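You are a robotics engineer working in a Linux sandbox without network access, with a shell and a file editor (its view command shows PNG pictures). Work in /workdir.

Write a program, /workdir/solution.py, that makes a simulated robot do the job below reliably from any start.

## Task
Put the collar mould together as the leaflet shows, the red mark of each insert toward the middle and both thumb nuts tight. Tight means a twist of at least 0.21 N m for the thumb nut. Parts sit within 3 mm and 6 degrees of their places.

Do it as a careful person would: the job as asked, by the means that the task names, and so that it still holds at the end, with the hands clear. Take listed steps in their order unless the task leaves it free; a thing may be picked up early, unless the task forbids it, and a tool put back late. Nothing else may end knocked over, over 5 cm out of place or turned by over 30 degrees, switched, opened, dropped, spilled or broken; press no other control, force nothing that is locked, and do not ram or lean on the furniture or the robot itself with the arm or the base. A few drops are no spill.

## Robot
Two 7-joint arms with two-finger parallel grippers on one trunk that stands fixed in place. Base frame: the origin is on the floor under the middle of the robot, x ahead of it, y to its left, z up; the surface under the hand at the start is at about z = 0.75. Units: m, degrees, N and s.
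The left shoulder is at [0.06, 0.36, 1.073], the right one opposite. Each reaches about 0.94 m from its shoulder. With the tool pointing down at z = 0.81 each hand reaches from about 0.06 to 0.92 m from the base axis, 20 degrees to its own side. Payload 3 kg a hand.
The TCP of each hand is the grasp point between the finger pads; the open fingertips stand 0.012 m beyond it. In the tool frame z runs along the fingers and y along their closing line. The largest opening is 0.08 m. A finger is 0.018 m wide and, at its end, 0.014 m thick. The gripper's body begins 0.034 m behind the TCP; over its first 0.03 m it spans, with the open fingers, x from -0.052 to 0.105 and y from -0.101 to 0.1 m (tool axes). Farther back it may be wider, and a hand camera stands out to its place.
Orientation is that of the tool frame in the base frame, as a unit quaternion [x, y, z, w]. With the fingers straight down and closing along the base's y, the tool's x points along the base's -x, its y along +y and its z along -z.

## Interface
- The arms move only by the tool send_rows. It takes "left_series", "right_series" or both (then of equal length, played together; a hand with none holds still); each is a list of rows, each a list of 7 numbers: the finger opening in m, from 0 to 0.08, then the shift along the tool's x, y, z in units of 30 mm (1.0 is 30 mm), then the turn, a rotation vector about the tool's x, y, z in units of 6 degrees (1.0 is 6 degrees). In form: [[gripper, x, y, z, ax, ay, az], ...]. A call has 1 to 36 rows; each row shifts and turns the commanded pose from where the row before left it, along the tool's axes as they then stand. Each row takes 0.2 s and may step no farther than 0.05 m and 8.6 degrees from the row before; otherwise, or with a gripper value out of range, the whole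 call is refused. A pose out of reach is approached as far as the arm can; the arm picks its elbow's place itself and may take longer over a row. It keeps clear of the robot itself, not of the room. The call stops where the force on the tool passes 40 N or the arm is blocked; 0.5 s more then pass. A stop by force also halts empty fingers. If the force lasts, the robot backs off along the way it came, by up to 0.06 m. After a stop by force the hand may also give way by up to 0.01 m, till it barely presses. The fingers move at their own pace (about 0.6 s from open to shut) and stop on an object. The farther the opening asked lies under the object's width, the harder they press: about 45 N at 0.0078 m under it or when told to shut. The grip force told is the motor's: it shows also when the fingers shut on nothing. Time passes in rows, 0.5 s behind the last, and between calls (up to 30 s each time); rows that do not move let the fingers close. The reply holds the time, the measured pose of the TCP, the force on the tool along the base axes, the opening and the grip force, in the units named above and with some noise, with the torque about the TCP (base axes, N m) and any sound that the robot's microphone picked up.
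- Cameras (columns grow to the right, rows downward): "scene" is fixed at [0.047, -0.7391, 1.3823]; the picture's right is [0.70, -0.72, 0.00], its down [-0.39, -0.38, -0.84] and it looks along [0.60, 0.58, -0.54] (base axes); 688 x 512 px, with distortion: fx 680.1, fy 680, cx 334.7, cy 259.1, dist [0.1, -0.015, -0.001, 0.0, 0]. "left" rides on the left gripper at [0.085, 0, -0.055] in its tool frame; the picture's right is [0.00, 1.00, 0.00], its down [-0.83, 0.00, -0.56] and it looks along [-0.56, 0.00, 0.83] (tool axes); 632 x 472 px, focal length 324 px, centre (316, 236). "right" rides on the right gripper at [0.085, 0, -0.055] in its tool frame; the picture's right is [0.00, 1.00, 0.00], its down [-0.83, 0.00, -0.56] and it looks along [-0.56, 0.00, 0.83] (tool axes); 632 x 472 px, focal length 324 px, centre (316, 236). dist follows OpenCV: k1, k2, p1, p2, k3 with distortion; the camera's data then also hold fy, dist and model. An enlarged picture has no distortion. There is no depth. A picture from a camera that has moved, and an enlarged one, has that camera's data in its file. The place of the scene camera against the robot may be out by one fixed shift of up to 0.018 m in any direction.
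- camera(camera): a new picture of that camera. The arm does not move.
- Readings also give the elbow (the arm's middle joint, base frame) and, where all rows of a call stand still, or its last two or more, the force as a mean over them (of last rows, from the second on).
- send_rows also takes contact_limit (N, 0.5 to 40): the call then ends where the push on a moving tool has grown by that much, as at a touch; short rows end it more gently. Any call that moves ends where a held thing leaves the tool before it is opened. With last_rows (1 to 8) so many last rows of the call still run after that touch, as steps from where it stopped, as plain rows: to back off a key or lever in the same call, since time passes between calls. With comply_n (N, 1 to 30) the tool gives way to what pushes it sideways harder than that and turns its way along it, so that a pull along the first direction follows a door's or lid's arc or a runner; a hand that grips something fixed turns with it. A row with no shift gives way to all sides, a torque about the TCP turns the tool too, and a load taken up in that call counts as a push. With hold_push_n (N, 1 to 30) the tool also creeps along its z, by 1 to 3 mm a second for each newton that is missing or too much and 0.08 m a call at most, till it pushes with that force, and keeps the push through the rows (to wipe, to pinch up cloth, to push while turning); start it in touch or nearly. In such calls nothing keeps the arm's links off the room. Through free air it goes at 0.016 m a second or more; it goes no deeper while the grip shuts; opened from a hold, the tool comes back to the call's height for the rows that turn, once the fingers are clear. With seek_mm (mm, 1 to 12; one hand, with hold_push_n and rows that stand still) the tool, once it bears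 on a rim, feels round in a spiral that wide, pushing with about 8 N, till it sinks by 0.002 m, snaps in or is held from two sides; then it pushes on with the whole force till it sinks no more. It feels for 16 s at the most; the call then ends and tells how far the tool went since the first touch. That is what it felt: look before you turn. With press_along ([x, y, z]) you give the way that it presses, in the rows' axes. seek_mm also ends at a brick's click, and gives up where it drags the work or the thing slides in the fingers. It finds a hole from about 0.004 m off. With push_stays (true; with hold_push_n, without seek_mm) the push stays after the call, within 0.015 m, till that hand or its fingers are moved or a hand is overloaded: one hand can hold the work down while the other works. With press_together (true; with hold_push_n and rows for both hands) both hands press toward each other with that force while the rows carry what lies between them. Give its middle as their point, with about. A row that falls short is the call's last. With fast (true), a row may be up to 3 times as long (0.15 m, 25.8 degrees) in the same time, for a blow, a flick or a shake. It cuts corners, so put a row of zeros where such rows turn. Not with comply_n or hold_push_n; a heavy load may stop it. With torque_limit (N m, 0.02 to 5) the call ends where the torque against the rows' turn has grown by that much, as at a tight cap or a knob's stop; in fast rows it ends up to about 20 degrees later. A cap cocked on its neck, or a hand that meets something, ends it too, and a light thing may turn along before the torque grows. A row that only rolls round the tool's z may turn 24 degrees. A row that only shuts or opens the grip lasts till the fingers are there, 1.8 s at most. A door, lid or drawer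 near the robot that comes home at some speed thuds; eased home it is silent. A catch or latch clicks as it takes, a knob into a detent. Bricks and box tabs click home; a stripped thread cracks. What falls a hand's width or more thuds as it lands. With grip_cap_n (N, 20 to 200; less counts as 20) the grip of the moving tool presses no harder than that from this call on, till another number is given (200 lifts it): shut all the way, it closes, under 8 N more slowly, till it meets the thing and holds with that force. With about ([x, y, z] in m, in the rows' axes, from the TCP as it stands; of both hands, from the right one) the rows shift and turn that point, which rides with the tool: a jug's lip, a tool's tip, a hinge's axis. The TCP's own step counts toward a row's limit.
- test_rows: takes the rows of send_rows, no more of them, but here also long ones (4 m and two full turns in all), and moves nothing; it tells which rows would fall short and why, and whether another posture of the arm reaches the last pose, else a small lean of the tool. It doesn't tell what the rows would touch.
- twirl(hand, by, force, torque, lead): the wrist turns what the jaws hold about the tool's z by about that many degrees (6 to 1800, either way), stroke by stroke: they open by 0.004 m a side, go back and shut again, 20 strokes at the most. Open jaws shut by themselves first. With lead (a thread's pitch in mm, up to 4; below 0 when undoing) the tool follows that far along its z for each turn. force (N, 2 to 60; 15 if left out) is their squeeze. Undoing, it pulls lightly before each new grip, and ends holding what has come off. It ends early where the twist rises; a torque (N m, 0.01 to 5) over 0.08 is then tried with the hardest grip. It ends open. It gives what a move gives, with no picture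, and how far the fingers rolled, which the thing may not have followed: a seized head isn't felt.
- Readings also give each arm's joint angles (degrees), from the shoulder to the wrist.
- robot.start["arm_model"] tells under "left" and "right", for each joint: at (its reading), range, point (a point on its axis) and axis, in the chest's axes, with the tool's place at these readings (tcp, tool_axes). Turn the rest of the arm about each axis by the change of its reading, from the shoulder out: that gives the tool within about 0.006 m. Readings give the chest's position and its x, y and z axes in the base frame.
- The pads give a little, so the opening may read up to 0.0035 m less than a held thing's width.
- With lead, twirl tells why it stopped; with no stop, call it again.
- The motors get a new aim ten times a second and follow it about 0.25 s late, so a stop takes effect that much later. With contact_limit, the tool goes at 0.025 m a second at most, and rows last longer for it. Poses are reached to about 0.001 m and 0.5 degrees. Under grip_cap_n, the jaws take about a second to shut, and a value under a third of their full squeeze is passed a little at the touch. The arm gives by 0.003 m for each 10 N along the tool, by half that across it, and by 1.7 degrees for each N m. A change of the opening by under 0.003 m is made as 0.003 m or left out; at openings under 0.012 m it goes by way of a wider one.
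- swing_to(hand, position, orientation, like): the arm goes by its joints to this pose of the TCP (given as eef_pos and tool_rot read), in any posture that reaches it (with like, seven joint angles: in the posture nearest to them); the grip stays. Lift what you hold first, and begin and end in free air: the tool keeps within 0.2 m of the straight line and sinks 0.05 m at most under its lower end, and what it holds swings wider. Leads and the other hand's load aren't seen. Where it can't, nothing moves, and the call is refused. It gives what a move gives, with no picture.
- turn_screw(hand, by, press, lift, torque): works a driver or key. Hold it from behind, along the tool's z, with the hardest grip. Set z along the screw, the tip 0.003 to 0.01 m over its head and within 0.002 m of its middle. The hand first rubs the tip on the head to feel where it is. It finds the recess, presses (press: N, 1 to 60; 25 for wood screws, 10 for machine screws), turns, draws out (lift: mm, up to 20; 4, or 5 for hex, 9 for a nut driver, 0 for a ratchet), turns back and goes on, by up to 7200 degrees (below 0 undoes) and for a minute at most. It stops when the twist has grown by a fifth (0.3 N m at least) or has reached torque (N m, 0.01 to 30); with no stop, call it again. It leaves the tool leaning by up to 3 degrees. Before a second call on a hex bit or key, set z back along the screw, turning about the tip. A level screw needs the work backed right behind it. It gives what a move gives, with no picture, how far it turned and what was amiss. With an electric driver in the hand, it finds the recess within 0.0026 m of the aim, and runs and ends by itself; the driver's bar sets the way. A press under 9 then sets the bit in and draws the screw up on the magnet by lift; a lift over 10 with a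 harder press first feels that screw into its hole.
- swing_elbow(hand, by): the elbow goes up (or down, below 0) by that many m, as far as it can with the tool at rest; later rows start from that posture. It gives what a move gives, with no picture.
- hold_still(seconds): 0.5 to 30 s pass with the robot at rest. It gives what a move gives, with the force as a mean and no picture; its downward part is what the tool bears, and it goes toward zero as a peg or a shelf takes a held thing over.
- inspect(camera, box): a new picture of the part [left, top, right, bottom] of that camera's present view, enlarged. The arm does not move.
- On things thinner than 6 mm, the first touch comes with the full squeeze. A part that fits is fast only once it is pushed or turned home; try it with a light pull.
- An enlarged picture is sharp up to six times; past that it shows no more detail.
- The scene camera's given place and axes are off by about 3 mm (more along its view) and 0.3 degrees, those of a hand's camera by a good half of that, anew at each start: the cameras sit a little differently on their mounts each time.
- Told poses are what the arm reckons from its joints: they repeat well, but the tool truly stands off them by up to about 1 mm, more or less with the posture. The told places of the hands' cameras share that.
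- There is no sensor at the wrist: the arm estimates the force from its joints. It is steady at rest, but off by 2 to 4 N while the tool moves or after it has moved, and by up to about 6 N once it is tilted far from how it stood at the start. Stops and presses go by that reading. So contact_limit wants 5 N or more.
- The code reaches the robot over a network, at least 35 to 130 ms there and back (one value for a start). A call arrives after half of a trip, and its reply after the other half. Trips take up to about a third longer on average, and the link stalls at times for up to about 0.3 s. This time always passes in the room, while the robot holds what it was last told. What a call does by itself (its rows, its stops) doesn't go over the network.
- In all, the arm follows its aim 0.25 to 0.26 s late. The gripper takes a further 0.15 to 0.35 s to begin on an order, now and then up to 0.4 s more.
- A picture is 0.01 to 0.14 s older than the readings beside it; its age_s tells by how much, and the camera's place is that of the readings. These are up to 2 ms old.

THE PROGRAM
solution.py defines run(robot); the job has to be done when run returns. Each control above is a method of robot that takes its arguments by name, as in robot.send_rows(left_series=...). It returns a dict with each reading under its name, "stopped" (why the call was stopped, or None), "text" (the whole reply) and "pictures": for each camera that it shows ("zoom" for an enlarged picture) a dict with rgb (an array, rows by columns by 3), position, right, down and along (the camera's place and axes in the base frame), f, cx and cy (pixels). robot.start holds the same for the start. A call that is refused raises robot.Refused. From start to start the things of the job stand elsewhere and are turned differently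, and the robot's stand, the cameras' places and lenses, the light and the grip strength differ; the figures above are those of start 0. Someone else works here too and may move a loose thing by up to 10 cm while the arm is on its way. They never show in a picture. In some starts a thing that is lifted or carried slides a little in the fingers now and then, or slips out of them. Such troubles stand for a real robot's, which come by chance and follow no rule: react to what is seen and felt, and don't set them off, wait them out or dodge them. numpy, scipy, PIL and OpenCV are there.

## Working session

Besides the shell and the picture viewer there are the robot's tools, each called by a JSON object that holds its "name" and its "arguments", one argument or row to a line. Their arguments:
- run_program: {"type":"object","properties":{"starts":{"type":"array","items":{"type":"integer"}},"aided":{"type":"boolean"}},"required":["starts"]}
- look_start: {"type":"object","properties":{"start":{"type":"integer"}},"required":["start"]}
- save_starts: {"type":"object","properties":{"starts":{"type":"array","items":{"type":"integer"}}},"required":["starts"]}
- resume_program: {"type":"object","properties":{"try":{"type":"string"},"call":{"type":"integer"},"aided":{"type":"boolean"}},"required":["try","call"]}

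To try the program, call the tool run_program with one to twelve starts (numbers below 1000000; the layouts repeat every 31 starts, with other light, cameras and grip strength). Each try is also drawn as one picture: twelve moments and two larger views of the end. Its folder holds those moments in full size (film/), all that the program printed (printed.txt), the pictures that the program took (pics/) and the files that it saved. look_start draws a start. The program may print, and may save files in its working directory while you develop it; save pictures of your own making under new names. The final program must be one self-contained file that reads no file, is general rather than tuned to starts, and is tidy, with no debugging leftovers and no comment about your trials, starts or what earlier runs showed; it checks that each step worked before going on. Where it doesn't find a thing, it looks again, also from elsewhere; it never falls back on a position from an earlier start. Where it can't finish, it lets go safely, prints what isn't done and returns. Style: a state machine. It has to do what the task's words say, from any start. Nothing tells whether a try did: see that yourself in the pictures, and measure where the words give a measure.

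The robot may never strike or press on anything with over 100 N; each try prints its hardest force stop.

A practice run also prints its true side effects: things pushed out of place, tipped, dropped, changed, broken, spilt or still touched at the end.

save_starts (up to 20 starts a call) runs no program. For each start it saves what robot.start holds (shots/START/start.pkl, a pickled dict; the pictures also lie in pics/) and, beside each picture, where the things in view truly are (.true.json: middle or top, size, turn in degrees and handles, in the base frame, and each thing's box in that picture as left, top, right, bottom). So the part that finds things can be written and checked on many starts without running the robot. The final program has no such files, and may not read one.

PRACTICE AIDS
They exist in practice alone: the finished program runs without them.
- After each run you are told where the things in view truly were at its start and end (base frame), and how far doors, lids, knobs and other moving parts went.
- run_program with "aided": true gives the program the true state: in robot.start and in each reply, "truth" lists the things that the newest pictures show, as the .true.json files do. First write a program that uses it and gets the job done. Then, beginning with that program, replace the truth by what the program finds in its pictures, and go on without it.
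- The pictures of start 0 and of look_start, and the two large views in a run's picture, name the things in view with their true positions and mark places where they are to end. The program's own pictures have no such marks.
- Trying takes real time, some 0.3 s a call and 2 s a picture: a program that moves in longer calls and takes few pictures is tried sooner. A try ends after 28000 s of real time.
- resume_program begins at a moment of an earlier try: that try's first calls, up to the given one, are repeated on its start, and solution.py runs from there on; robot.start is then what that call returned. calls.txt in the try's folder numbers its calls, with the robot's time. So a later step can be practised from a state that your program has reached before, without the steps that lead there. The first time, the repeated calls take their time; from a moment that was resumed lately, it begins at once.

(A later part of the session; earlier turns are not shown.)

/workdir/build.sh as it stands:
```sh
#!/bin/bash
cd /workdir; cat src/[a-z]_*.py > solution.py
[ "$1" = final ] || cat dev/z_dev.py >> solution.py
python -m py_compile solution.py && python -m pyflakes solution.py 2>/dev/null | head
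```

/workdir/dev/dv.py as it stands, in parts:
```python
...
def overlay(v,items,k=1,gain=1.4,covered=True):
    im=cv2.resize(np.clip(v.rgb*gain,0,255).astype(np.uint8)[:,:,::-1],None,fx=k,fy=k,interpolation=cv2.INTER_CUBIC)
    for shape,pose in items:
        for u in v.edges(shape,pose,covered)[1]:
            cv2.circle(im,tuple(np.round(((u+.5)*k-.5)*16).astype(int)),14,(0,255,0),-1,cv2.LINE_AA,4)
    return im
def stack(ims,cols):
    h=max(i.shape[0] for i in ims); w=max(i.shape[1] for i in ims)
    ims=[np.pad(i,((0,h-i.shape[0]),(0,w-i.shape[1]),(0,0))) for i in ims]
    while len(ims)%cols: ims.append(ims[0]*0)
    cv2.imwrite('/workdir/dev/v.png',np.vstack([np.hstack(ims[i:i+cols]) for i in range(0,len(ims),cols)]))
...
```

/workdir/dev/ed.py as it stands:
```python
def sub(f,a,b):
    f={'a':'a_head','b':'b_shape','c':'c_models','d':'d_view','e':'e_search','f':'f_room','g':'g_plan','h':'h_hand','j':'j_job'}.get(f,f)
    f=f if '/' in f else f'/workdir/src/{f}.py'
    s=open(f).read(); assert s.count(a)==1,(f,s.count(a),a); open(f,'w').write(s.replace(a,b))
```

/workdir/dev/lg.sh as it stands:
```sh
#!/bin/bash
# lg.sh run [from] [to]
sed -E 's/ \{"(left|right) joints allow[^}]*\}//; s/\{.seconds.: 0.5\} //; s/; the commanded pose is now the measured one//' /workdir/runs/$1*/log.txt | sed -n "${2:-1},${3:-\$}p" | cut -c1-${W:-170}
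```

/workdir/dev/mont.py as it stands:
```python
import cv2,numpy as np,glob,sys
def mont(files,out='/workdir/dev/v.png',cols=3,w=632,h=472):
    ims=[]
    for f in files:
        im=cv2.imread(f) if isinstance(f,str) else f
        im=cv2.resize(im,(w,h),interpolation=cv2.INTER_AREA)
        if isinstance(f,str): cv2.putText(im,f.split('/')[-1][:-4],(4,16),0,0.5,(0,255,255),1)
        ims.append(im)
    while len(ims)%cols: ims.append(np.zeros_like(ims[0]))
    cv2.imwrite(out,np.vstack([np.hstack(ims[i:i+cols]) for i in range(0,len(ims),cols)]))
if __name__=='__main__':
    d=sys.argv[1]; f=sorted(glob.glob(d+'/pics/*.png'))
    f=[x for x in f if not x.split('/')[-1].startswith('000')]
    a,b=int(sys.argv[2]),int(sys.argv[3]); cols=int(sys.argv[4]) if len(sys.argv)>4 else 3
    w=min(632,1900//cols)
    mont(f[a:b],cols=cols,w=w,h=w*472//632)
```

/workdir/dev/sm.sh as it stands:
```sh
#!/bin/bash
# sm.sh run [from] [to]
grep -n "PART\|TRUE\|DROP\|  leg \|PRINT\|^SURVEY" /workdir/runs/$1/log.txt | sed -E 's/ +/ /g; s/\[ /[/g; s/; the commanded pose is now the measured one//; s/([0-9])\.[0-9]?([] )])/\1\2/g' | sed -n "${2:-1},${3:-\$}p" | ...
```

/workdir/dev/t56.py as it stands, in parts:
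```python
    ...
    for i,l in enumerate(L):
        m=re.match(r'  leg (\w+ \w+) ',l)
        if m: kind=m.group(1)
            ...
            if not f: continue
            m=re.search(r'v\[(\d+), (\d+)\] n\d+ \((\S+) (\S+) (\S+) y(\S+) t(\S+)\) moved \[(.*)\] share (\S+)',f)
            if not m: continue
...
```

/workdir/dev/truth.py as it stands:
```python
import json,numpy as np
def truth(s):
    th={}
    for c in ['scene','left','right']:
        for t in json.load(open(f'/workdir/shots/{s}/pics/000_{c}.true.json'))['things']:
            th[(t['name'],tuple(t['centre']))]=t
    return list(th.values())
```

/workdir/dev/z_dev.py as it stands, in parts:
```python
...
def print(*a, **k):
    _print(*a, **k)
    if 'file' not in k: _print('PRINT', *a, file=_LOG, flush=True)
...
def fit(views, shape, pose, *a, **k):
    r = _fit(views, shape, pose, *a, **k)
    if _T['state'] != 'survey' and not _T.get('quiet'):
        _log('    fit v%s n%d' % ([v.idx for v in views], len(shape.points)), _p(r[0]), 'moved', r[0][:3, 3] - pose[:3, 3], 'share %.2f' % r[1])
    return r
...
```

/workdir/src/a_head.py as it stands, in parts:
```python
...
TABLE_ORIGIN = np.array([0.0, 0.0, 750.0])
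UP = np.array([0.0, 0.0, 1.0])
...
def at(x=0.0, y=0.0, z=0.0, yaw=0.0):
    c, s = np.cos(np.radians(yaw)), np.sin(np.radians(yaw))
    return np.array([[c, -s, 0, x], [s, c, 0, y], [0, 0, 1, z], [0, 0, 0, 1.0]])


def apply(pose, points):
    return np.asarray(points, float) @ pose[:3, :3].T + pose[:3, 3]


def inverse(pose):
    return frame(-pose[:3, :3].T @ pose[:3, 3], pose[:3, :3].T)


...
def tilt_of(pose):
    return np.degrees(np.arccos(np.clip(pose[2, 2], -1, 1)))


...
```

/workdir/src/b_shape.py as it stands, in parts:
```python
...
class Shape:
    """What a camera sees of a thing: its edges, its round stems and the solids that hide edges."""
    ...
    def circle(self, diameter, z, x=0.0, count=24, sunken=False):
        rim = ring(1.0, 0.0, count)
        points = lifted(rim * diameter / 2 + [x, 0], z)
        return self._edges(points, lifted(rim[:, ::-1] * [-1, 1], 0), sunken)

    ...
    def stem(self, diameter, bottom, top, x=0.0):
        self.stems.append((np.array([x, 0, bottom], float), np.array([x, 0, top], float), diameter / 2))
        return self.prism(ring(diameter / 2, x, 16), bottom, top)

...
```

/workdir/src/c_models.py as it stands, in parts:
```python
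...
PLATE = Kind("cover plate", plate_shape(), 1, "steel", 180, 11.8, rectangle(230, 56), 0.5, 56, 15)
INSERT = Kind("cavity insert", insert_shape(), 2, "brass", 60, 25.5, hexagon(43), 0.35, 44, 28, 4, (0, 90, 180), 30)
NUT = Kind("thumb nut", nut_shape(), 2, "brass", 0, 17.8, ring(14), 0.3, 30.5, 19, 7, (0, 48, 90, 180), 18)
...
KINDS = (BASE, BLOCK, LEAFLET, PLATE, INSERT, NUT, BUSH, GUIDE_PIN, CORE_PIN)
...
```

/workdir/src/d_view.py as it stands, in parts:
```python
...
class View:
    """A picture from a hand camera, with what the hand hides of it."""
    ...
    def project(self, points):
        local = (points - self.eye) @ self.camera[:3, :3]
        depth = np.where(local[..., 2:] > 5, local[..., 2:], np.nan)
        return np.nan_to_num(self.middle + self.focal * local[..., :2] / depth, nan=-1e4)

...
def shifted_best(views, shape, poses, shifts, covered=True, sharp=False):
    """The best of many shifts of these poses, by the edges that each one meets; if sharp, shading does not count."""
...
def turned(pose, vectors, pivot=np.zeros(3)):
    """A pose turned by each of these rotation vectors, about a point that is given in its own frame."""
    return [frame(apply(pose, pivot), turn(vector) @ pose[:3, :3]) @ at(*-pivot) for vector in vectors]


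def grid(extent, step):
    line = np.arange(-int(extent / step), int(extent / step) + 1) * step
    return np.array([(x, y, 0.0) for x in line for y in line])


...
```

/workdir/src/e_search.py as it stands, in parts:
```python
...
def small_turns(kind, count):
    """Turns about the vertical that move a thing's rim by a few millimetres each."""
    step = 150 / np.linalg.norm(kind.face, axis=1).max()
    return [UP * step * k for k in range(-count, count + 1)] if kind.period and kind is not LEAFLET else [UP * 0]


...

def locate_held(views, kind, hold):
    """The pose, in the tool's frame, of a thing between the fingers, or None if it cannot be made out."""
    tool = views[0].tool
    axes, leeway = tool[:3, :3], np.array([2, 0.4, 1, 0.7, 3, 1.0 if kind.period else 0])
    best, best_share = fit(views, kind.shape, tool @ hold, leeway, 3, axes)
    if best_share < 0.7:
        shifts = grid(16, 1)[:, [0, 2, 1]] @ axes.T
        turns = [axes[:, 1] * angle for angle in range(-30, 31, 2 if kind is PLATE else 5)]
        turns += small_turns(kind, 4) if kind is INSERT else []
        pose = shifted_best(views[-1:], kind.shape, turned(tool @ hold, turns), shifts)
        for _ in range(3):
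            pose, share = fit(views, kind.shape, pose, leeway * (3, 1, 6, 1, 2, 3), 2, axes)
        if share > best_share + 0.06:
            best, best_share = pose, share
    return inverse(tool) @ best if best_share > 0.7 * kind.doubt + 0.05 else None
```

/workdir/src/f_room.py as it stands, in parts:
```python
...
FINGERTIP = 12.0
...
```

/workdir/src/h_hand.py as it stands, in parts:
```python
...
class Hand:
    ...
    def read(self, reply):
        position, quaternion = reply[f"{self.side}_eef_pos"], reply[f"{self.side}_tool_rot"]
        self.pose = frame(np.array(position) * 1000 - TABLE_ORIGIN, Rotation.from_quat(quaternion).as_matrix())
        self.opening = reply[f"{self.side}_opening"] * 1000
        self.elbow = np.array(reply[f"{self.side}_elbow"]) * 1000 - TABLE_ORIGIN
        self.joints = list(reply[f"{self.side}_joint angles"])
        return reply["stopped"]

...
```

```bash
cd /workdir/dev && df -h /workdir | tail -1; cat > t57.py <<'EOF'
from dv import *
import re
K={k.name:k for k in KINDS}; H=pickle.load(open('held.pkl','rb')); logs={}
st={}
for name,kind,vs,t,guess,yaw in H:
    d,i=name.split(':'); d=glob.glob('/workdir/runs/*'+d.lstrip('/').split('/')[-1])[0]; L=logs.setdefault(d,open(d+'/log.txt').read().split('\n')); i=int(i)
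    fs=[]
    for x in L[i+1:i+8]:
        m=re.search(r'v\[(\d+), (\d+)\] n(\d+) \((\S+) (\S+) (\S+) y(\S+) t(\S+)\) moved \[(.*)\] share (\S+)',x)
        if m and (not fs or m.group(3)==fs[0][0]) and len(fs)<4: fs.append((m.group(3),np.array([float(m.group(k)) for k in (4,5,6)]),float(m.group(8)),float(m.group(10))))
        elif fs: break
    c=np.array(t['centre'])*1000-TABLE_ORIGIN; k=K[kind]
    e=lambda f: f[1]+k.middle-c
    st.setdefault(kind,[]).append(fs[0][3])
    if len(fs)==4 and (fs[3][3]>fs[0][3]+.03 or t['tilt']>3) or (t['tilt']<3 and np.abs(e(fs[0])).max()>2.2):
        print(d[-11:],i,kind[:6],'T%d'%t['tilt'],'| first t%.0f %s %.2f'%(fs[0][2],e(fs[0]).round(0),fs[0][3]),'| fb t%.0f %s %.2f %s'%(fs[3][2],e(fs[3]).round(0),fs[3][3],'TAKEN' if fs[3][3]>fs[0][3]+.06 else '') if len(fs)==4 else '')
for k,v in st.items(): print(k,np.percentile(v,[0,5,25,50,75]))
EOF
python t57.py
```

```text
/dev/vda        252G   14G   69G  17% /
/028_start1 360 cover  T1 | first t0 [ 2. -2.  4.] 0.22 | fb t1 [ 0. -0.  0.] 0.96 TAKEN
/028_start1 535 thumb  T0 | first t1 [-2. -1. -1.] 0.68 | fb t1 [ 0. -0. -2.] 0.79 TAKEN
028_start10 102 cavity T1 | first t0 [-2. -4.  1.] 0.20 | fb t1 [0. 0. 1.] 0.97 TAKEN
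/028_start8 608 cover  T0 | first t0 [-1.  1.  8.] 0.14 | fb t1 [-1. -0. -0.] 1.00 TAKEN
/028_start8 686 thumb  T1 | first t0 [-0. -2. -0.] 0.82 
/029_start0 296 core p T13 | first t0 [ 1.  4. -0.] 0.53 | fb t24 [ 0. -0. -5.] 0.68 TAKEN
/029_start0 316 core p T0 | first t1 [ 4. 10. -6.] 0.68 | fb t7 [ 4.  9. -6.] 0.68 
/029_start0 336 core p T1 | first t1 [ 4. 13. -6.] 0.67 | fb t8 [ 2.  9. -5.] 0.72 
/029_start0 356 core p T17 | first t0 [  3.   8. -10.] 0.25 | fb t15 [2. 6. 1.] 0.82 TAKEN
/029_start0 442 core p T54 | first t1 [ 6.  9. -6.] 0.48 | fb t3 [-3. -4. -7.] 0.63 TAKEN
029_start15 258 core p T11 | first t1 [ 0.  1. -3.] 0.63 | fb t17 [  0.   5. -10.] 0.62 
029_start15 321 core p T7 | first t5 [-0. -2. -1.] 0.62 | fb t7 [-0. -4. -1.] 0.75 TAKEN
029_start15 341 core p T1 | first t6 [-1.  1. -4.] 0.59 | fb t22 [  1. -14. -15.] 0.61 
029_start15 479 core p T3 | first t0 [ 1.  1. -3.] 0.58 | fb t4 [-1. -1. -0.] 0.70 TAKEN
029_start15 498 core p T3 | first t0 [ 0.  1. -2.] 0.58 | fb t13 [  7.   9. -12.] 0.63 
029_start15 517 core p T2 | first t4 [ 2.  3. -4.] 0.67 | fb t12 [  8.  10. -13.] 0.68 
/029_start2 476 core p T180 | first t0 [-1. -0.  0.] 0.62 | fb t27 [ 9. -2.  0.] 0.67 
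/029_start2 619 guide  T3 | first t3 [ 2.  3. -5.] 0.69 | fb t3 [-0. -1. -0.] 0.87 TAKEN
/029_start2 680 guide  T1 | first t5 [-2.  3. -4.] 0.73 
/029_start2 742 guide  T0 | first t3 [ 3. -3. -5.] 0.75 
/029_start2 798 guide  T1 | first t3 [-1.  3. -4.] 0.74 
/029_start2 860 guide  T1 | first t0 [-0. -0. -5.] 0.42 | fb t1 [ 0. -1. -1.] 0.87 TAKEN
/029_start2 971 guide  T2 | first t4 [ 1.  3. -3.] 0.77 
/029_start2 1067 guide  T2 | first t2 [-1.  1. -4.] 0.71 
/029_start2 1125 guide  T0 | first t4 [ 2. -3. -5.] 0.74 
/029_start2 1179 guide  T2 | first t2 [-0.  1. -5.] 0.67 | fb t2 [-0. -1. -1.] 0.89 TAKEN
/029_start2 1241 guide  T2 | first t0 [-1.  2. -4.] 0.54 | fb t12 [-1.  5. -3.] 0.74 TAKEN
/029_start2 1367 guide  T0 | first t0 [ 0.  0. -1.] 0.69 | fb t14 [ 3.  9. -1.] 0.73 
/030_start5 330 core p T179 | first t0 [0. 0. 0.] 0.70 | fb t24 [10. -1. -0.] 0.71 
033_start30 33 cavity T0 | first t4 [ 0. -0.  4.] 0.32 | fb t0 [ 1. -1. -1.] 0.89 TAKEN
033_start30 78 cavity T0 | first t1 [-0.  2. -0.] 0.50 | fb t0 [-1. -1. -1.] 0.92 TAKEN
034_start27 33 cavity T0 | first t2 [-0. -0.  2.] 0.60 | fb t0 [-1.  0. -1.] 0.93 TAKEN
/034_start3 31 cavity T1 | first t0 [ 1. -1.  4.] 0.38 | fb t0 [ 1. -0. -0.] 0.94 TAKEN
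/034_start5 665 core p T179 | first t1 [-2.  0. -0.] 0.67 | fb t22 [ 8. -0. -1.] 0.73 
037_start17 768 thumb  T0 | first t1 [-3.  0.  3.] 0.54 | fb t29 [9. 0. 2.] 0.72 TAKEN
037_start17 784 thumb  T27 | first t1 [11. -0.  5.] 0.49 | fb t2 [25. -0. 12.] 0.61 TAKEN
037_start27 393 guide  T179 | first t1 [-0. -0. -0.] 0.63 | fb t9 [ 7. -5. -1.] 0.72 TAKEN
037_start27 438 cover  T0 | first t1 [-0.  0.  6.] 0.17 | fb t1 [-0.  0. -1.] 0.97 TAKEN
037_start28 448 guide  T179 | first t1 [ 0. -0.  0.] 0.70 | fb t16 [-5. -8. -0.] 0.75 
037_start28 469 guide  T179 | first t0 [0. 0. 0.] 0.66 | fb t17 [-5. -8. -0.] 0.71 
037_start28 490 guide  T179 | first t1 [1. 0. 0.] 0.69 | fb t18 [-4. -7. -0.] 0.73 
037_start28 511 guide  T180 | first t0 [ 0. -0.  0.] 0.65 | fb t17 [-5. -8.  0.] 0.73 TAKEN
cavity insert [0.2  0.86 0.92 0.93 0.95]
core pin [0.25 0.6  0.71 0.75 0.78]
guide pin [0.42 0.68 0.79 0.83 0.86]
cover plate [0.14 0.22 0.96 0.98 0.98]
sprue bush [0.71 0.76 0.83 0.85 0.88]
thumb nut [0.49 0.68 0.8  0.82 0.85]
```

```bash
cd /workdir/dev && cat > t58.py <<'EOF'
from dv import *
H=[h for h in pickle.load(open('held.pkl','rb')) if h[1]=='thumb nut']; pickle.dump(H,open('heldnut.pkl','wb'))
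EOF
python t58.py; rm held.pkl; cat > t58.py <<'EOF'
from dv import *
H=[h for h in pickle.load(open('heldnut.pkl','rb')) if h[3]['tilt']<2]
D=[]
for name,kind,vs,t,guess,yaw in H:
    views=[View(s[1],s[2],s[3],s[4]) for s in vs]; c=np.array(t['centre'])*1000-TABLE_ORIGIN
    D.append((name,views,at(*guess),c))
def make(p):
    s=Shape().circle(p['d1'],p['z1'],count=48)
    if 'd2' in p: s.circle(p['d2'],p['z2'],count=48)
    s.circle(p['d3'],p['z3'],count=48).circle(p['dh'],17.9,count=32,sunken=True)
    return s.circle(17,0.2,count=32).circle(8.4,0.2).stem(p['ds'],8.4,17.0).stem(17,0.2,8.4)
lee=np.array([2,.4,1,.7,3,0])
def ev(shape,tag):
    R=[]
    for name,views,g,c in D:
        ax=views[0].tool[:3,:3]; p,q=fit(views,shape,g,lee,3,ax); R.append([*(ax.T@(p[:3,3]-g[:3,3])),tilt_of(p),q])
    R=np.array(R); print(tag,'median',np.median(R,0),'mad',np.median(np.abs(R-np.median(R,0)),0),'n x>1.2',(np.abs(R[:,0])>1.2).sum(),'q pct',np.percentile(R[:,4],[0,5,25]),flush=True); return R
if __name__=='__main__':
    R=ev(NUT.shape,'old'); print([(D[i][0],R[i].round(1)) for i in np.flatnonzero(np.abs(R[:,0])>1.2)])
    for d1,z1 in ((28,18),(27.5,18),(28.6,18),(29.3,17.5)):
        ev(make(dict(d1=d1,z1=z1,d3=30.4,z3=8.2,dh=8.4,ds=30.5)),(d1,z1))
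    for d1,d2,z2 in ((27.6,29.6,17),(28,30,16.8),(28.4,30,16.5)):
        ev(make(dict(d1=d1,z1=18,d2=d2,z2=z2,d3=30.4,z3=8.2,dh=8.4,ds=30.5)),(d1,d2,z2))
    ims=[]
    for name,views,g,c in D[::8][:8]:
        p,q=fit(views,NUT.shape,g,lee,3,views[0].tool[:3,:3]); im=overlay(views[1],[(NUT.shape,p)],1); u=views[1].project(apply(p,UP*12)).astype(int); ims.append(im[max(0,u[1]-150):u[1]+150,max(0,u[0]-170):u[0]+170])
    stack(ims,4)
EOF
time python t58.py
```

```text
old median [-0.28 -0.01  0.12  0.35  0.83] mad [0.31 0.04 0.27 0.24 0.02] n x>1.2 2 q pct [0.56 0.74 0.8 ]
[('033_start30:555', array([-2. ,  0. , -0.2,  0.1,  0.9])), ('037_start17:768', array([2.2, 0. , 0.7, 0.8, 0.6]))]
(28, 18) median [-0.05  0.   -0.15  0.71  0.74] mad [0.34 0.04 0.25 0.27 0.02] n x>1.2 3 q pct [0.52 0.69 0.73]
(27.5, 18) median [ 0.04  0.   -0.34  0.83  0.75] mad [0.3  0.04 0.27 0.38 0.02] n x>1.2 3 q pct [0.55 0.68 0.73]
(28.6, 18) median [-0.16 -0.01  0.01  0.76  0.77] mad [0.39 0.04 0.26 0.36 0.03] n x>1.2 5 q pct [0.55 0.7  0.74]
(29.3, 17.5) median [-0.09 -0.01 -0.21  1.06  0.83] mad [0.33 0.04 0.25 0.24 0.02] n x>1.2 2 q pct [0.47 0.72 0.8 ]
(27.6, 29.6, 17) median [ 0.13 -0.01 -0.5   0.73  0.75] mad [0.32 0.05 0.3  0.31 0.03] n x>1.2 2 q pct [0.39 0.68 0.72]
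(28, 30, 16.8) median [ 0.05 -0.   -0.35  0.66  0.71] mad [0.34 0.04 0.28 0.35 0.03] n x>1.2 3 q pct [0.38 0.62 0.69]
(28.4, 30, 16.5) median [-0.02 -0.   -0.11  0.81  0.65] mad [0.37 0.04 0.29 0.44 0.03] n x>1.2 3 q pct [0.43 0.59 0.63]
real	0m12.766s
user	0m12.574s
sys	0m0.384s
```

View /workdir/dev/v.png

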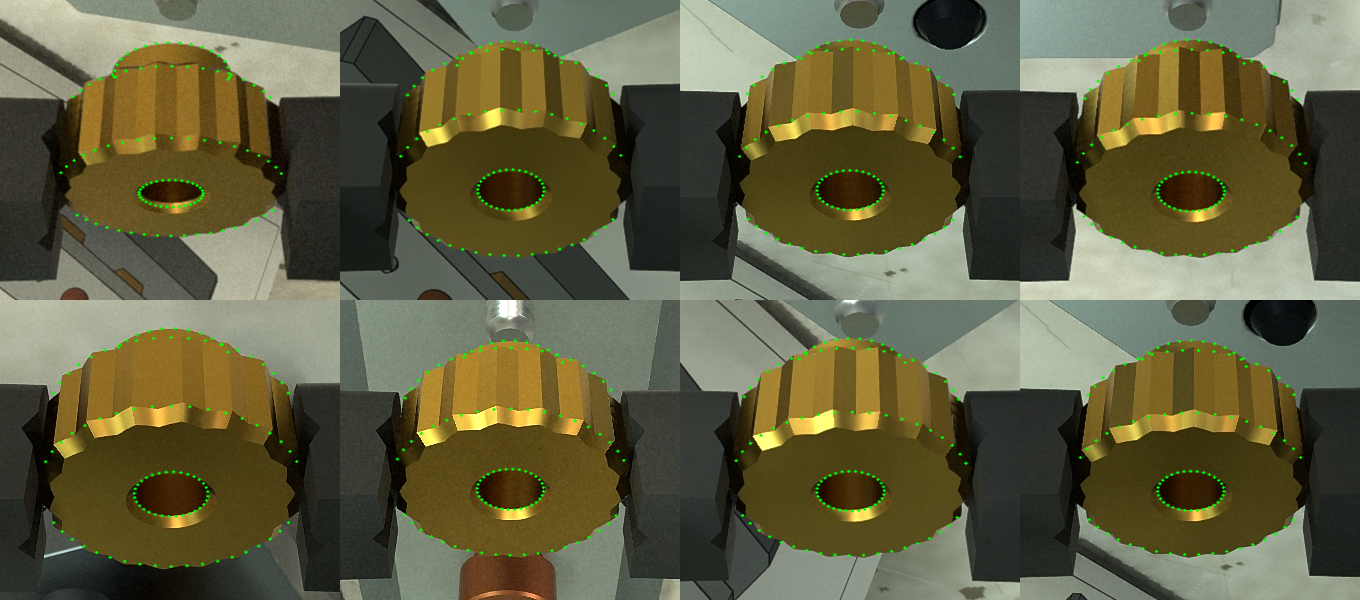

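```bash
cd /workdir/dev && rm heldnut.pkl && cp ../src/e_search.py /tmp/e_old.py && python - <<'EOF'
s=open('/workdir/src/e_search.py').read()
i=s.index('def locate_held(')
s=s[:i]+'''def locate_held(views, kind, hold):
    """The pose, in the tool's frame, of a thing between the fingers, or None if it cannot be made out."""
    tool = views[0].tool
    axes, leeway = tool[:3, :3], np.array([2, 0.4, 1, 0.7, 3, 1.0 if kind.period else 0])
    best, best_share = fit(views, kind.shape, tool @ hold, leeway, 3, axes)
    best_merit = best_share + 0.06
    slides = grid(16, 1)[:, [0, 2, 1]] @ axes.T
    spins = small_turns(kind, 4) if kind is INSERT else [UP * 0]
    swings = [axes[:, 1] * angle for angle in range(-30, 31, 2 if kind is PLATE else 5)]
    for turns, doubt in ((spins, 0.8), (swings, 0.7)):
        if best_share < doubt:
            pose = shifted_best(views[-1:], kind.shape, turned(tool @ hold, turns), slides)
            for _ in range(3):
                pose, share = fit(views, kind.shape, pose, leeway * (3, 1, 6, 1, 2, 3), 2, axes)
            merit = share - 0.008 * tilt_of(inverse(tool @ hold) @ pose)
            if merit > best_merit:
                best, best_share, best_merit = pose, share, merit
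    return inverse(tool) @ best if best_share > 0.7 * kind.doubt + 0.05 else None
'''
open('/workdir/src/e_search.py','w').write(s)
EOF
cat > t59.py <<'EOF'
from dv import *
import re,time
new=locate_held; s=open('/tmp/e_old.py').read(); exec(s[s.index('def locate_held('):]); old=locate_held
K={k.name:k for k in KINDS}; part=int(sys.argv[1]); n=0; bad=[0,0]
for d in sorted(glob.glob('/workdir/runs/03[012347]_*')+glob.glob('/workdir/runs/02[89]_*'))[part::2]:
    if not os.path.exists(d+'/sh.pkl'): continue
    L=open(d+'/log.txt').read().split('\n'); S=None; kind=None
    for i,l in enumerate(L):
        m=re.match(r'  leg (\w+ \w+) ',l)
        if m: kind=m.group(1)
        if not l.startswith('AIM'): continue
        f=next((x for x in L[i:i+4] if 'fit v[' in x),None)
        m=f and re.search(r'v\[(\d+), (\d+)\] n\d+ \((\S+) (\S+) (\S+) y(\S+) t(\S+)\) moved \[(.*)\] share (\S+)',f)
        if not m or float(m.group(7))>7 or float(m.group(9))>.82: continue
        S=S or pickle.load(open(d+'/sh.pkl','rb')); a,b=int(m.group(1)),int(m.group(2))
        ts=[t for t in S[b][5] if t['name']==kind]
        if not ts: continue
        t=min(ts,key=lambda t:np.linalg.norm(np.array(t['centre'])*1000-TABLE_ORIGIN-S[b][2][:3,3])); c=np.array(t['centre'])*1000-TABLE_ORIGIN
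        guess=at(*(np.array([float(m.group(k)) for k in (3,4,5)])-np.array(m.group(8).split(),float)),float(m.group(6)))
        views=[View(*S[j][1:5]) for j in (a,b)]; k=K[kind]; T=views[0].tool; R=[]; n+=1
        for j,fn in enumerate((old,new)):
            h=fn(views,k,inverse(T)@guess); p=T@h if h is not None else guess; e=apply(p,k.middle)-c; tt=min(t['tilt'],180-t['tilt'])
            R.append((e.round(0),round(tilt_of(p)),np.abs(e).max()>2.2 or abs(tilt_of(p)-tt)>4)); bad[j]+=R[-1][2]
        if R[0][2] or R[1][2]: print(d[-11:],i,kind[:6],'T',t['tilt'],'pitch %.0f'%(180-tilt_of(T)),'old',R[0][:2],'new',R[1][:2],'' if R[1][2] else 'FIXED',flush=True)
print(n,bad)
EOF
export OMP_NUM_THREADS=1; time (python t59.py 0 > a.txt & python t59.py 1 > b.txt; wait); cat a.txt b.txt | sed 's/array//g'
```

```text
/028_start1 535 thumb  T 0 pitch 10 old (([ 0., -1., -2.]), 1) new (([ 0., -1., -2.]), 1) 
/029_start0 296 core p T 13 pitch 0 old (([  5.,  13., -14.]), 21) new (([ 1.,  4., -0.]), 1) 
/029_start0 316 core p T 0 pitch 24 old (([ 4., 10., -6.]), 1) new (([ 4., 10., -6.]), 1) 
/029_start0 336 core p T 1 pitch 25 old (([ 4., 13., -6.]), 1) new (([ 4., 13., -6.]), 1) 
/029_start0 356 core p T 17 pitch 25 old (([ 2.,  7., -0.]), 0) new (([ 2.,  7., -0.]), 0) 
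/029_start0 442 core p T 54 pitch 4 old (([-4., -5., -7.]), 3) new (([-3., -4., -8.]), 2) 
/029_start2 565 guide  T 3 pitch 0 old (([-1.,  1., -3.]), 2) new (([-1.,  1., -3.]), 2) 
/029_start2 619 guide  T 3 pitch 0 old (([ 2.,  2., -5.]), 2) new (([ 2.,  2., -5.]), 2) 
/029_start2 680 guide  T 1 pitch 0 old (([-1.,  1., -4.]), 5) new (([-0.,  0., -1.]), 0) FIXED
/029_start2 742 guide  T 0 pitch 1 old (([ 2., -2., -5.]), 3) new (([ 1., -1., -1.]), 1) FIXED
/029_start2 798 guide  T 1 pitch 10 old (([-1.,  2., -3.]), 3) new (([-1.,  2., -3.]), 3) 
/029_start2 917 guide  T 4 pitch 10 old (([ 1.,  2., -5.]), 1) new (([ 1.,  2., -5.]), 1) 
/029_start2 971 guide  T 2 pitch 10 old (([ 1.,  1., -3.]), 3) new (([ 0., -0., -0.]), 2) FIXED
/029_start2 1067 guide  T 2 pitch 11 old (([-1.,  0., -4.]), 3) new (([-0., -0., -1.]), 2) FIXED
/029_start2 1125 guide  T 0 pitch 10 old (([ 1., -2., -5.]), 4) new (([ 0., -1., -1.]), 1) FIXED
/029_start2 1241 guide  T 2 pitch 20 old (([-1., -0., -4.]), 14) new (([-1.,  2., -2.]), 6) 
037_start28 448 guide  T 179 pitch 46 old (([-2., -3., -1.]), 16) new (([ 0., -0.,  0.]), 1) FIXED
037_start28 511 guide  T 180 pitch 45 old (([-2., -3., -1.]), 17) new (([0., 0., 0.]), 1) FIXED
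111 [np.int64(18), np.int64(11)]
/028_start8 686 thumb  T 1 pitch 0 old (([-0., -3., -0.]), 0) new (([-0., -3., -0.]), 0) 
029_start15 258 core p T 11 pitch 6 old (([ 0.,  1., -3.]), 1) new (([ 0.,  1., -3.]), 1) 
029_start15 280 core p T 7 pitch 8 old (([ 1.,  1., -3.]), 1) new (([ 1.,  1., -3.]), 1) 
029_start15 358 core p T 5 pitch 0 old (([-1., -3., -2.]), 2) new (([-1., -3., -2.]), 2) 
029_start15 462 core p T 10 pitch 0 old (([ 1., -0.,  0.]), 6) new (([ 1., -0.,  0.]), 6) 
029_start15 498 core p T 3 pitch 9 old (([ 10.,  12., -13.]), 13) new (([ 3.,  5., -6.]), 1) 
029_start15 517 core p T 2 pitch 10 old (([ 1.,  2., -4.]), 4) new (([ 1.,  2., -4.]), 4) 
029_start15 534 core p T 6 pitch 5 old (([ 1.,  1., -4.]), 0) new (([ 1.,  1., -4.]), 0) 
037_start17 768 thumb  T 0 pitch 0 old (([14.,  0.,  1.]), 29) new (([ 0.,  0., -0.]), 1) FIXED
037_start17 784 thumb  T 27 pitch 29 old (([25.,  0., 12.]), 3) new (([25.,  0., 12.]), 3) 
037_start27 393 guide  T 179 pitch 46 old (([ 4., -3., -1.]), 8) new (([-0., -0., -1.]), 1) FIXED
96 [np.int64(11), np.int64(9)]
real	0m24.242s
user	0m38.898s
sys	0m2.401s
```

```bash
cd /workdir && W=170 dev/sm.sh 037_start28 | sed -n 14,42p; W=200 dev/lg.sh 037_start28 432 535 | grep -v "fit v"
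```

```text
230: leg guide pin right cost 0 grasp (484 212 37 y90 t0) goal (681 -32 16 y-3 t0) seat
237:PRINT the guide pin is not where it was
247: PART case 0 guide pin None at [484 212 20] in base [158 211 20] truth off [262 -193 -14] tilt 90
249:SURVEY t=201 call 184
266: leg guide pin right cost 0 grasp (488 71 37 y90 t0) goal (681 -32 16 y-3 t0) seat
272:PRINT the guide pin is not where it was
282: PART case 1 guide pin None at [488 71 20] in base [17 198 20] truth off [258 -52 -14] tilt 90
284:SURVEY t=247 call 218
301: TRUE guide pin [821 -274 20] in base [-305 -156 20 ] tilt 0
302: TRUE guide pin [747 19 6] in base [-18 -62 6 ] tilt 90
332: PART case 2 guide pin None at [471 340 6 ] in base [284 233 6 ] truth off [275 -321 0 ] tilt 90
342: PART case 3 guide pin None at [470 316 6 ] in base [260 232 6 ] truth off [276 -297 0 ] tilt 90
352: PART case 4 guide pin tilt 90 bearing 88 at [747 19 6] in base [-18 -62 6] truth off [-0 -0 -0] tilt 90
359: leg guide pin right cost 0 grasp (820 -272 37 y75 t0) goal (681 -32 16 y11 t0) seat
389:PRINT the guide pin is in its place
395: leg guide pin left cost 8 grasp (747 19 13 y-1 t0) goal (663 293 6 y90 t90) table
427: PART case 5 guide pin tilt 90 bearing 90 at [662 314 6 ] in base [269 39 6 ] truth off [-0 -0 0 ] tilt 90
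432: leg guide pin left cost 0 grasp (662 299 15 y-90 t44) goal (689 116 23 y-123 t0) seat
534:PRINT the guide pin is in its place
542: leg cover plate right cost 0 grasp (532 175 15 y93 t0) goal (684 40 42 y86 t0) seat
576:PRINT the cover plate is in its place
580: leg sprue bush right cost 1 grasp (836 -347 26 y60 t0) goal (684 40 42 y-3 t0) seat
614:PRINT the sprue bush is in its place
618: leg thumb nut right cost 0 grasp (642 -135 19 y75 t0) goal (678 -56 63 y-3 t0) seat
648:PRINT the thumb nut is in its place
655: leg thumb nut left cost 0 grasp (572 -172 19 y-75 t0) goal (690 139 63 y-3 t0) seat
687:PRINT the thumb nut is in its place
693:PRINT the mould is together and both nuts are tight
  leg guide pin left cost 0.5 grasp (662.7 299.0 15.9 y-90.2 t44.0) goal (689.3 116.5 23.0 y-123.7 t0.0) seat
APPROACH t=431 call 351
  #352 440.3 l send_5  (660.7 311.3 80.0 y-75.1 t22.0) o24.0 g0 F[-1  0 -2] T-0.06 el[303 331 540]   
  #353 441.9 l send_5  (662.0 299.1 67.6 y-89.9 t44.0) o24.0 g0 F[-1  0 -2] T0.04 el[313 282 514]   
  #354 442.9 l hold_0 (662.3 299.1 67.4 y-89.9 t44.0) o24.0 g0 F[ 0  0 -3] T0.04 el[313 282 514]   
GRASP t=443 call 356
  #357 444.7 l send_3  (662.9 299.3 36.2 y-90.5 t44.1) o24.0 g0 F[ 0  0 -2] T-0.03 el[325 279 496]   
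  #358 446.3 l send_5 {'contact_limit': 9} (662.6 299.4 16.1 y-90.5 t43.9) o24.0 g0 F[-1  0 -2] T-0.09 el[332 276 484]   
  #359 447.5 l send_1  (662.5 299.4 16.0 y-90.5 t43.9) o10.8 g33 F[-1  0 -2] T-0.09 el[332 276 484]   
CARRY t=448 call 359
  #360 449.1 l send_5  (662.3 299.3 119.7 y-90.4 t44.0) o10.8 g33 F[-2  0 -4] T-0.13 el[292 288 541]   
  #361 451.0 l send_6  (675.5 233.1 124.6 y-102.6 t10.4) o10.8 g33 F[-1  1 -2] T-0.01 el[284 334 559]   
  #362 452.7 l send_5  (684.3 179.6 127.4 y-113.6 t18.4) o10.8 g33 F[ 0  0 -3] T-0.04 el[310 379 532]   
  #363 453.7 l swing0 {'by': 0.2} (684.1 179.7 127.5 y-113.5 t18.3) o10.8 g34 F[-1  0 -2] T-0.02 el[306 359 538]   
  #364 455.3 l send_5  (694.9 125.6 130.9 y-123.6 t46.2) o10.8 g33 F[-1  2 -2] T0.09 el[355 379 461]   
  #365 456.3 l swing0 {'by': 0.2} (694.7 124.3 130.3 y-123.5 t46.1) o10.8 g33 F[-1  2 -2] T0.11 el[353 364 467]   
AIM t=456 call 365
  #366 457.3 l hold_0 (694.9 124.8 130.3 y-123.5 t46.1) o10.8 g33 F[-2  2 -2] T0.13 el[353 364 467]   
  hold [18.9 -0.1 31.9] axis [-40.7  -0. ] target (689.6 114.9 22.8 y-123.6 t0.0) tool (694.9 122.6 58.7 y-123.6 t45.2)
LOWER t=457 call 368
  #369 459.2 l send_4  (694.7 122.5 75.2 y-123.6 t45.1) o10.8 g33 F[-2  2 -1] T0.24 el[365 360 441]   
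  #370 460.0 l send_1  (695.0 122.0 72.7 y-123.5 t45.0) o10.8 g32 F[-5  0  5] T0.30 el[366 359 438]   
  #371 461.0 l send_5 {'contact_limit': 8} (695.0 121.9 72.7 y-123.6 t45.1) o10.8 g33 F[-2  1  0] T0.24 el[366 359 438]  stopped in row 2 (left hand): the force on the tool changed by as much as was a
  #372 462.9 l send_7 {'hold_push_n': 10} (695.1 121.9 72.7 y-123.5 t44.9) o10.8 g33 F[-7  1  9] T0.32 el[366 359 437]   
  #373 466.9 l send_7 {'hold_push_n': 10, 'seek_mm': 3} (692.8 121.8 65.7 y-124.8 t46.4) o10.8 g33 F[-1  0  0] T0.05 el[368 362 432]  stopped in row 7 (left hand): it sank and bears again, or is held 
  #374 472.9 l send_7 {'hold_push_n': 10, 'seek_mm': 3} (685.8 126.1 65.5 y-122.4 t46.7) o10.8 g33 F[-4  0  8] T0.00 el[364 369 442]   {'the left tool went since the first touch': [-0.0068, 0.0043, -0
  #375 474.0 l send_3  (685.8 126.3 82.0 y-122.3 t46.2) o10.8 g33 F[-2  0 -3] T-0.04 el[359 369 454]   
CARRY t=474 call 375
  #376 475.0 l send_2  (685.9 127.2 116.8 y-122.4 t46.2) o10.8 g33 F[-2  1 -2] T0.03 el[350 371 473]   
  #377 476.1 l swing0 {'by': 0.2} (686.1 126.7 117.0 y-122.4 t46.2) o10.8 g33 F[-1  2 -2] T0.06 el[347 348 478]   
  #378 476.8 l send_1  (694.6 123.7 129.9 y-123.7 t45.2) o10.8 g33 F[-2  1 -2] T-0.06 el[349 344 474]   
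  #379 477.7 l swing0 {'by': 0.2} (694.4 123.3 130.0 y-123.7 t45.3) o10.8 g33 F[-2  0 -2] T-0.05 el[349 344 474]   
AIM t=478 call 379
  #380 478.7 l hold_0 (694.4 123.3 130.0 y-123.7 t45.3) o10.8 g33 F[-2  0 -2] T-0.05 el[349 344 474]   
  hold [18.4 -0.1 31.9] axis [-40.6   0. ] target (689.7 114.9 22.9 y-123.7 t0.0) tool (695.0 122.8 58.5 y-123.7 t45.1)
LOWER t=479 call 382
  #383 480.6 l send_4  (695.1 122.1 75.2 y-123.6 t45.4) o10.8 g33 F[-3  1 -1] T0.23 el[363 342 444]   
  #384 481.4 l send_1  (694.8 121.8 72.9 y-123.7 t44.7) o10.8 g33 F[-4 -1  4] T0.25 el[363 340 442]   
  #385 482.4 l send_5 {'contact_limit': 8} (694.7 121.8 72.9 y-123.7 t44.9) o10.8 g34 F[-4  0 -1] T0.21 el[363 340 442]  stopped in row 2 (left hand): the force on the tool changed by as much as was a
  #386 484.3 l send_7 {'hold_push_n': 10} (694.8 121.8 72.8 y-123.5 t44.7) o10.8 g33 F[-10   0  11] T0.29 el[364 340 442]   
  #387 486.8 l send_7 {'hold_push_n': 10, 'seek_mm': 3} (692.3 121.9 65.3 y-125.5 t46.4) o10.8 g33 F[-2  1  0] T0.17 el[366 344 435]  stopped in row 7 (left hand): it sank and bears again, or is held 
  #388 492.8 l send_7 {'hold_push_n': 10, 'seek_mm': 3} (685.6 126.8 65.0 y-123.0 t46.7) o10.8 g33 F[-3 -1  6] T0.09 el[362 350 448]   {'the left tool went since the first touch': [-0.007, 0.0048, -0.
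  #389 493.9 l send_3  (685.0 127.3 81.5 y-123.0 t46.1) o10.8 g33 F[-2  1 -4] T-0.05 el[357 350 459]   
CARRY t=494 call 389
  #390 494.9 l send_2  (684.5 127.5 116.5 y-123.2 t46.1) o10.8 g33 F[-2  0 -3] T0.08 el[347 352 478]   
  #391 495.8 l swing0 {'by': 0.2} (684.4 127.7 116.9 y-123.0 t46.1) o10.8 g34 F[-2  0 -3] T0.11 el[347 352 478]   
  #392 496.5 l send_1  (694.8 123.2 129.2 y-123.7 t45.3) o10.8 g33 F[-3  0 -3] T0.08 el[350 347 472]   
  #393 497.4 l swing0 {'by': 0.2} (695.0 122.7 128.9 y-123.7 t45.3) o10.8 g33 F[-3  0 -3] T0.09 el[351 347 471]   
AIM t=497 call 393
  #394 498.4 l hold_0 (695.0 122.8 129.0 y-123.7 t45.3) o10.8 g33 F[-3  0 -3] T0.09 el[351 347 471]   
  hold [18.1 -0.  31.8] axis [-40.1   0. ] target (689.7 114.9 22.7 y-123.6 t0.0) tool (694.9 122.7 58.1 y-123.6 t44.4)
LOWER t=498 call 396
  #397 500.4 l send_4  (695.2 121.0 75.4 y-123.5 t44.4) o10.8 g33 F[-1  0 -2] T0.07 el[362 344 446]   
  #398 501.1 l send_1  (695.7 121.2 72.5 y-123.4 t44.2) o10.8 g33 F[-3  0  7] T0.12 el[363 343 444]   
  #399 502.3 l send_5 {'contact_limit': 8} (695.7 121.2 72.6 y-123.4 t44.6) o10.8 g33 F[-2  0  0] T0.19 el[363 344 443]  stopped in row 3 (left hand): the force on the tool changed by as much as was a
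  #400 504.3 l send_7 {'hold_push_n': 10} (695.5 121.1 72.5 y-123.8 t44.4) o10.8 g33 F[-3  0  9] T0.25 el[364 344 442]   
  #401 507.4 l send_7 {'hold_push_n': 10, 'seek_mm': 3} (693.2 121.7 65.2 y-123.5 t46.0) o10.8 g33 F[-2  0  0] T0.11 el[365 349 440]  stopped in row 7 (left hand): it sank and bears again, or is held 
  #402 513.3 l send_7 {'hold_push_n': 10, 'seek_mm': 3} (686.6 127.1 65.0 y-121.2 t46.1) o10.8 g33 F[-3  0  6] T0.07 el[360 355 452]   {'the left tool went since the first touch': [-0.0066, 0.0054, 0.
  #403 514.5 l send_3  (686.0 126.6 81.2 y-121.2 t46.0) o10.8 g33 F[-3  1 -3] T0.11 el[356 355 461]   
CARRY t=514 call 403
  #404 515.5 l send_2  (685.2 127.4 116.3 y-121.0 t45.9) o10.8 g33 F[-3  0 -3] T0.16 el[346 357 481]   
  #405 516.4 l swing0 {'by': 0.2} (685.5 127.6 116.5 y-121.1 t46.0) o10.8 g33 F[-3  0 -3] T0.16 el[346 357 481]   
  #406 517.1 l send_1  (695.4 122.0 127.8 y-123.4 t44.5) o10.8 g32 F[-2 -1 -2] T0.00 el[350 350 472]   
  #407 518.0 l swing0 {'by': 0.2} (695.4 122.0 128.1 y-123.4 t44.6) o10.8 g33 F[-3 -1 -2] T0.00 el[350 350 473]   
AIM t=518 call 407
  #408 519.0 l hold_0 (695.4 122.0 128.1 y-123.4 t44.6) o10.8 g34 F[-2 -1 -2] T0.02 el[350 350 473]   
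  hold [11.6 -0.1 38.4] axis [-26.1   0.2] target (689.8 114.7 22.9 y-123.8 t0.0) tool (693.7 120.7 62.3 y-123.7 t27.1)
LOWER t=519 call 410
  #411 521.0 l send_4  (694.4 122.8 79.9 y-123.5 t27.1) o10.8 g34 F[-1  1 -3] T0.10 el[341 320 484]   
  #412 521.8 l send_1  (695.1 120.9 73.2 y-123.9 t27.2) o10.8 g33 F[-1  1 -2] T0.02 el[344 319 479]   
  #413 523.1 l send_4 {'contact_limit': 8} (694.3 120.8 68.5 y-123.9 t27.0) o10.8 g33 F[-2  0 -3] T0.07 el[345 319 477]  stopped in row 4 (left hand): the force on the tool changed by as much as was a
  #414 525.1 l send_7 {'hold_push_n': 10} (694.5 119.7 67.0 y-123.9 t26.9) o10.8 g33 F[-6 -1 10] T0.17 el[345 319 476]   
  #415 533.2 l send_7 {'hold_push_n': 10, 'seek_mm': 3} (691.8 118.3 58.3 y-126.6 t27.4) o10.8 g33 F[-1  0 -1] T0.02 el[349 320 470]  stopped in row 7 (left hand): it sank and bears again, or is held 
RELEASE t=533 call 415
  #416 534.5 l send_1  (691.7 118.2 58.2 y-126.6 t27.4) o24.0 g0 F[-1  0 -2] T0.00 el[349 320 470]   
  #417 536.4 l send_7  (691.3 118.3 130.5 y-126.6 t27.4) o24.0 g0 F[-2  1 -2] T0.09 el[328 325 506]   
CHECK t=536 call 417
  #418 537.5 l hold_0 (691.4 118.2 130.4 y-126.6 t27.4) o24.0 g0 F[-2  1 -2] T0.09 el[328 325 506]   
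PRINT the guide pin is in its place
CHOOSE t=538 call 420
```

```bash
cd /workdir/dev && python - <<'EOF'
from ed import sub
sub('f', '''    rows = ((0, FINGERTIP), (7, FINGERTIP), (14, FINGERTIP), (14, 0), (21, -14), (28, -26))
''', '''    rows = [*itertools.product((0, 7, 14), (FINGERTIP, 3, -5)), (10, -14), (21, -14), (14, -26), (28, -26)]
''')
EOF
export OMP_NUM_THREADS=1; (timeout 570 python t53.py 0 45 > t53a.txt &  timeout 570 python t13.py > t13.txt; wait); grep -c OK t53a.txt; grep BAD t53a.txt | cut -c1-250; cut -c1-200 t13.txt
```

```text
45
0 3s studs [745, 563]
1 18s 2s pull@-98 [-22. 122.] -34, mv-mou L:0.6, studs [684, 775], relay-cav L~29:9.9, relay-cav L~29:11.9
2 9s studs [684, 690], relay-cav L~10:6.6
3 3s studs [701, 638]
4 3s studs [542, 694]
5 18s studs [596, 591], relay-cav L~10:7.1
6 24s 2s pull@0 [-45. -15.] 0, mv-mou L:0.9, studs [694, 685], relay-cav L:4.4, relay-cav R:8.2
7 3s studs [619, 688]
8 12s 2s pull@-98 [-20.  97.] 39, mv-cav L:4.2, mv-mou L~29:4.9, 9s pull@98 [ -25. -138.] 16, mv-mou R:0.5, studs [745, 644]
9 5s 2s pull@0 [-30.   0.] 0, mv-mou L:0.5, studs [610, 744]
10 17s 2s pull@98 [-72. -52.] -29, mv-mou R~20:1.9, studs [752, 686], relay-cav L~37:16.6, gui R~20:3.1, gui R~20:2.7
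11 7s 2s pull@0 [-90.   0.] 0, mv-mou L~20:1.9, studs [664, 757], cav L~10:3.9
12 3s studs [727, 531]
13 5s 2s pull@0 [-30. -45.] 0, mv-mou L:0.6, studs [718, 718], gui R~20:3.1, spr R~10:2.7
14 3s studs [595, 742]
15 3s studs [557, 712]
16 19s 2s pull@-98 [-36. -40.] -25, mv-thu R:4.2, mv-mou L~29:7.9, studs [776, 671], relay-cav L~20:7.3
17 15s studs [711, 699], relay-cav L:5.7, relay-gui R~37:12.1, thu R~20:3.3
18 3s studs [625, 683]
19 5s 2s pull@98 [-12. -42.] 13, mv-mou L:0.6, studs [771, 583], cav L:3.3, thu R~10:3.5
20 7s studs [666, 596], relay-cav L:5.9
21 21s 2s pull@0 [ -60. -105.] 0, mv-cav L:3.8, mv-mou L:0.6, studs [660, 700], gui R~20:4.6
22 30s 2s pull@98 [-51. -30.] -23, mv-mou L~20:2.3, studs [723, 753], relay-cav L:5.6, cor L~20:4.2, spr R~20:2.9
23 11s studs [640, 496], relay-cav L~20:7.7
24 16s 2s pull@-98 [ 1. 80.] 34, mv-mou R~10:1.2, studs [776, 581], relay-cav L~10:8.0
25 3s studs [750, 704], gui L~10:2.6, spr R~20:2.6
26 3s studs [555, 508]
27 3s studs [740, 544]
28 3s studs [669, 689]
29 5s 2s pull@0 [-15. -30.] 0, mv-mou L:0.5, studs [620, 792], thu R~20:3.5
30 14s studs [574, 565], relay-cav L~20:12.5
```

```bash
cd /workdir && ./build.sh
```

```text
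(no output)
```

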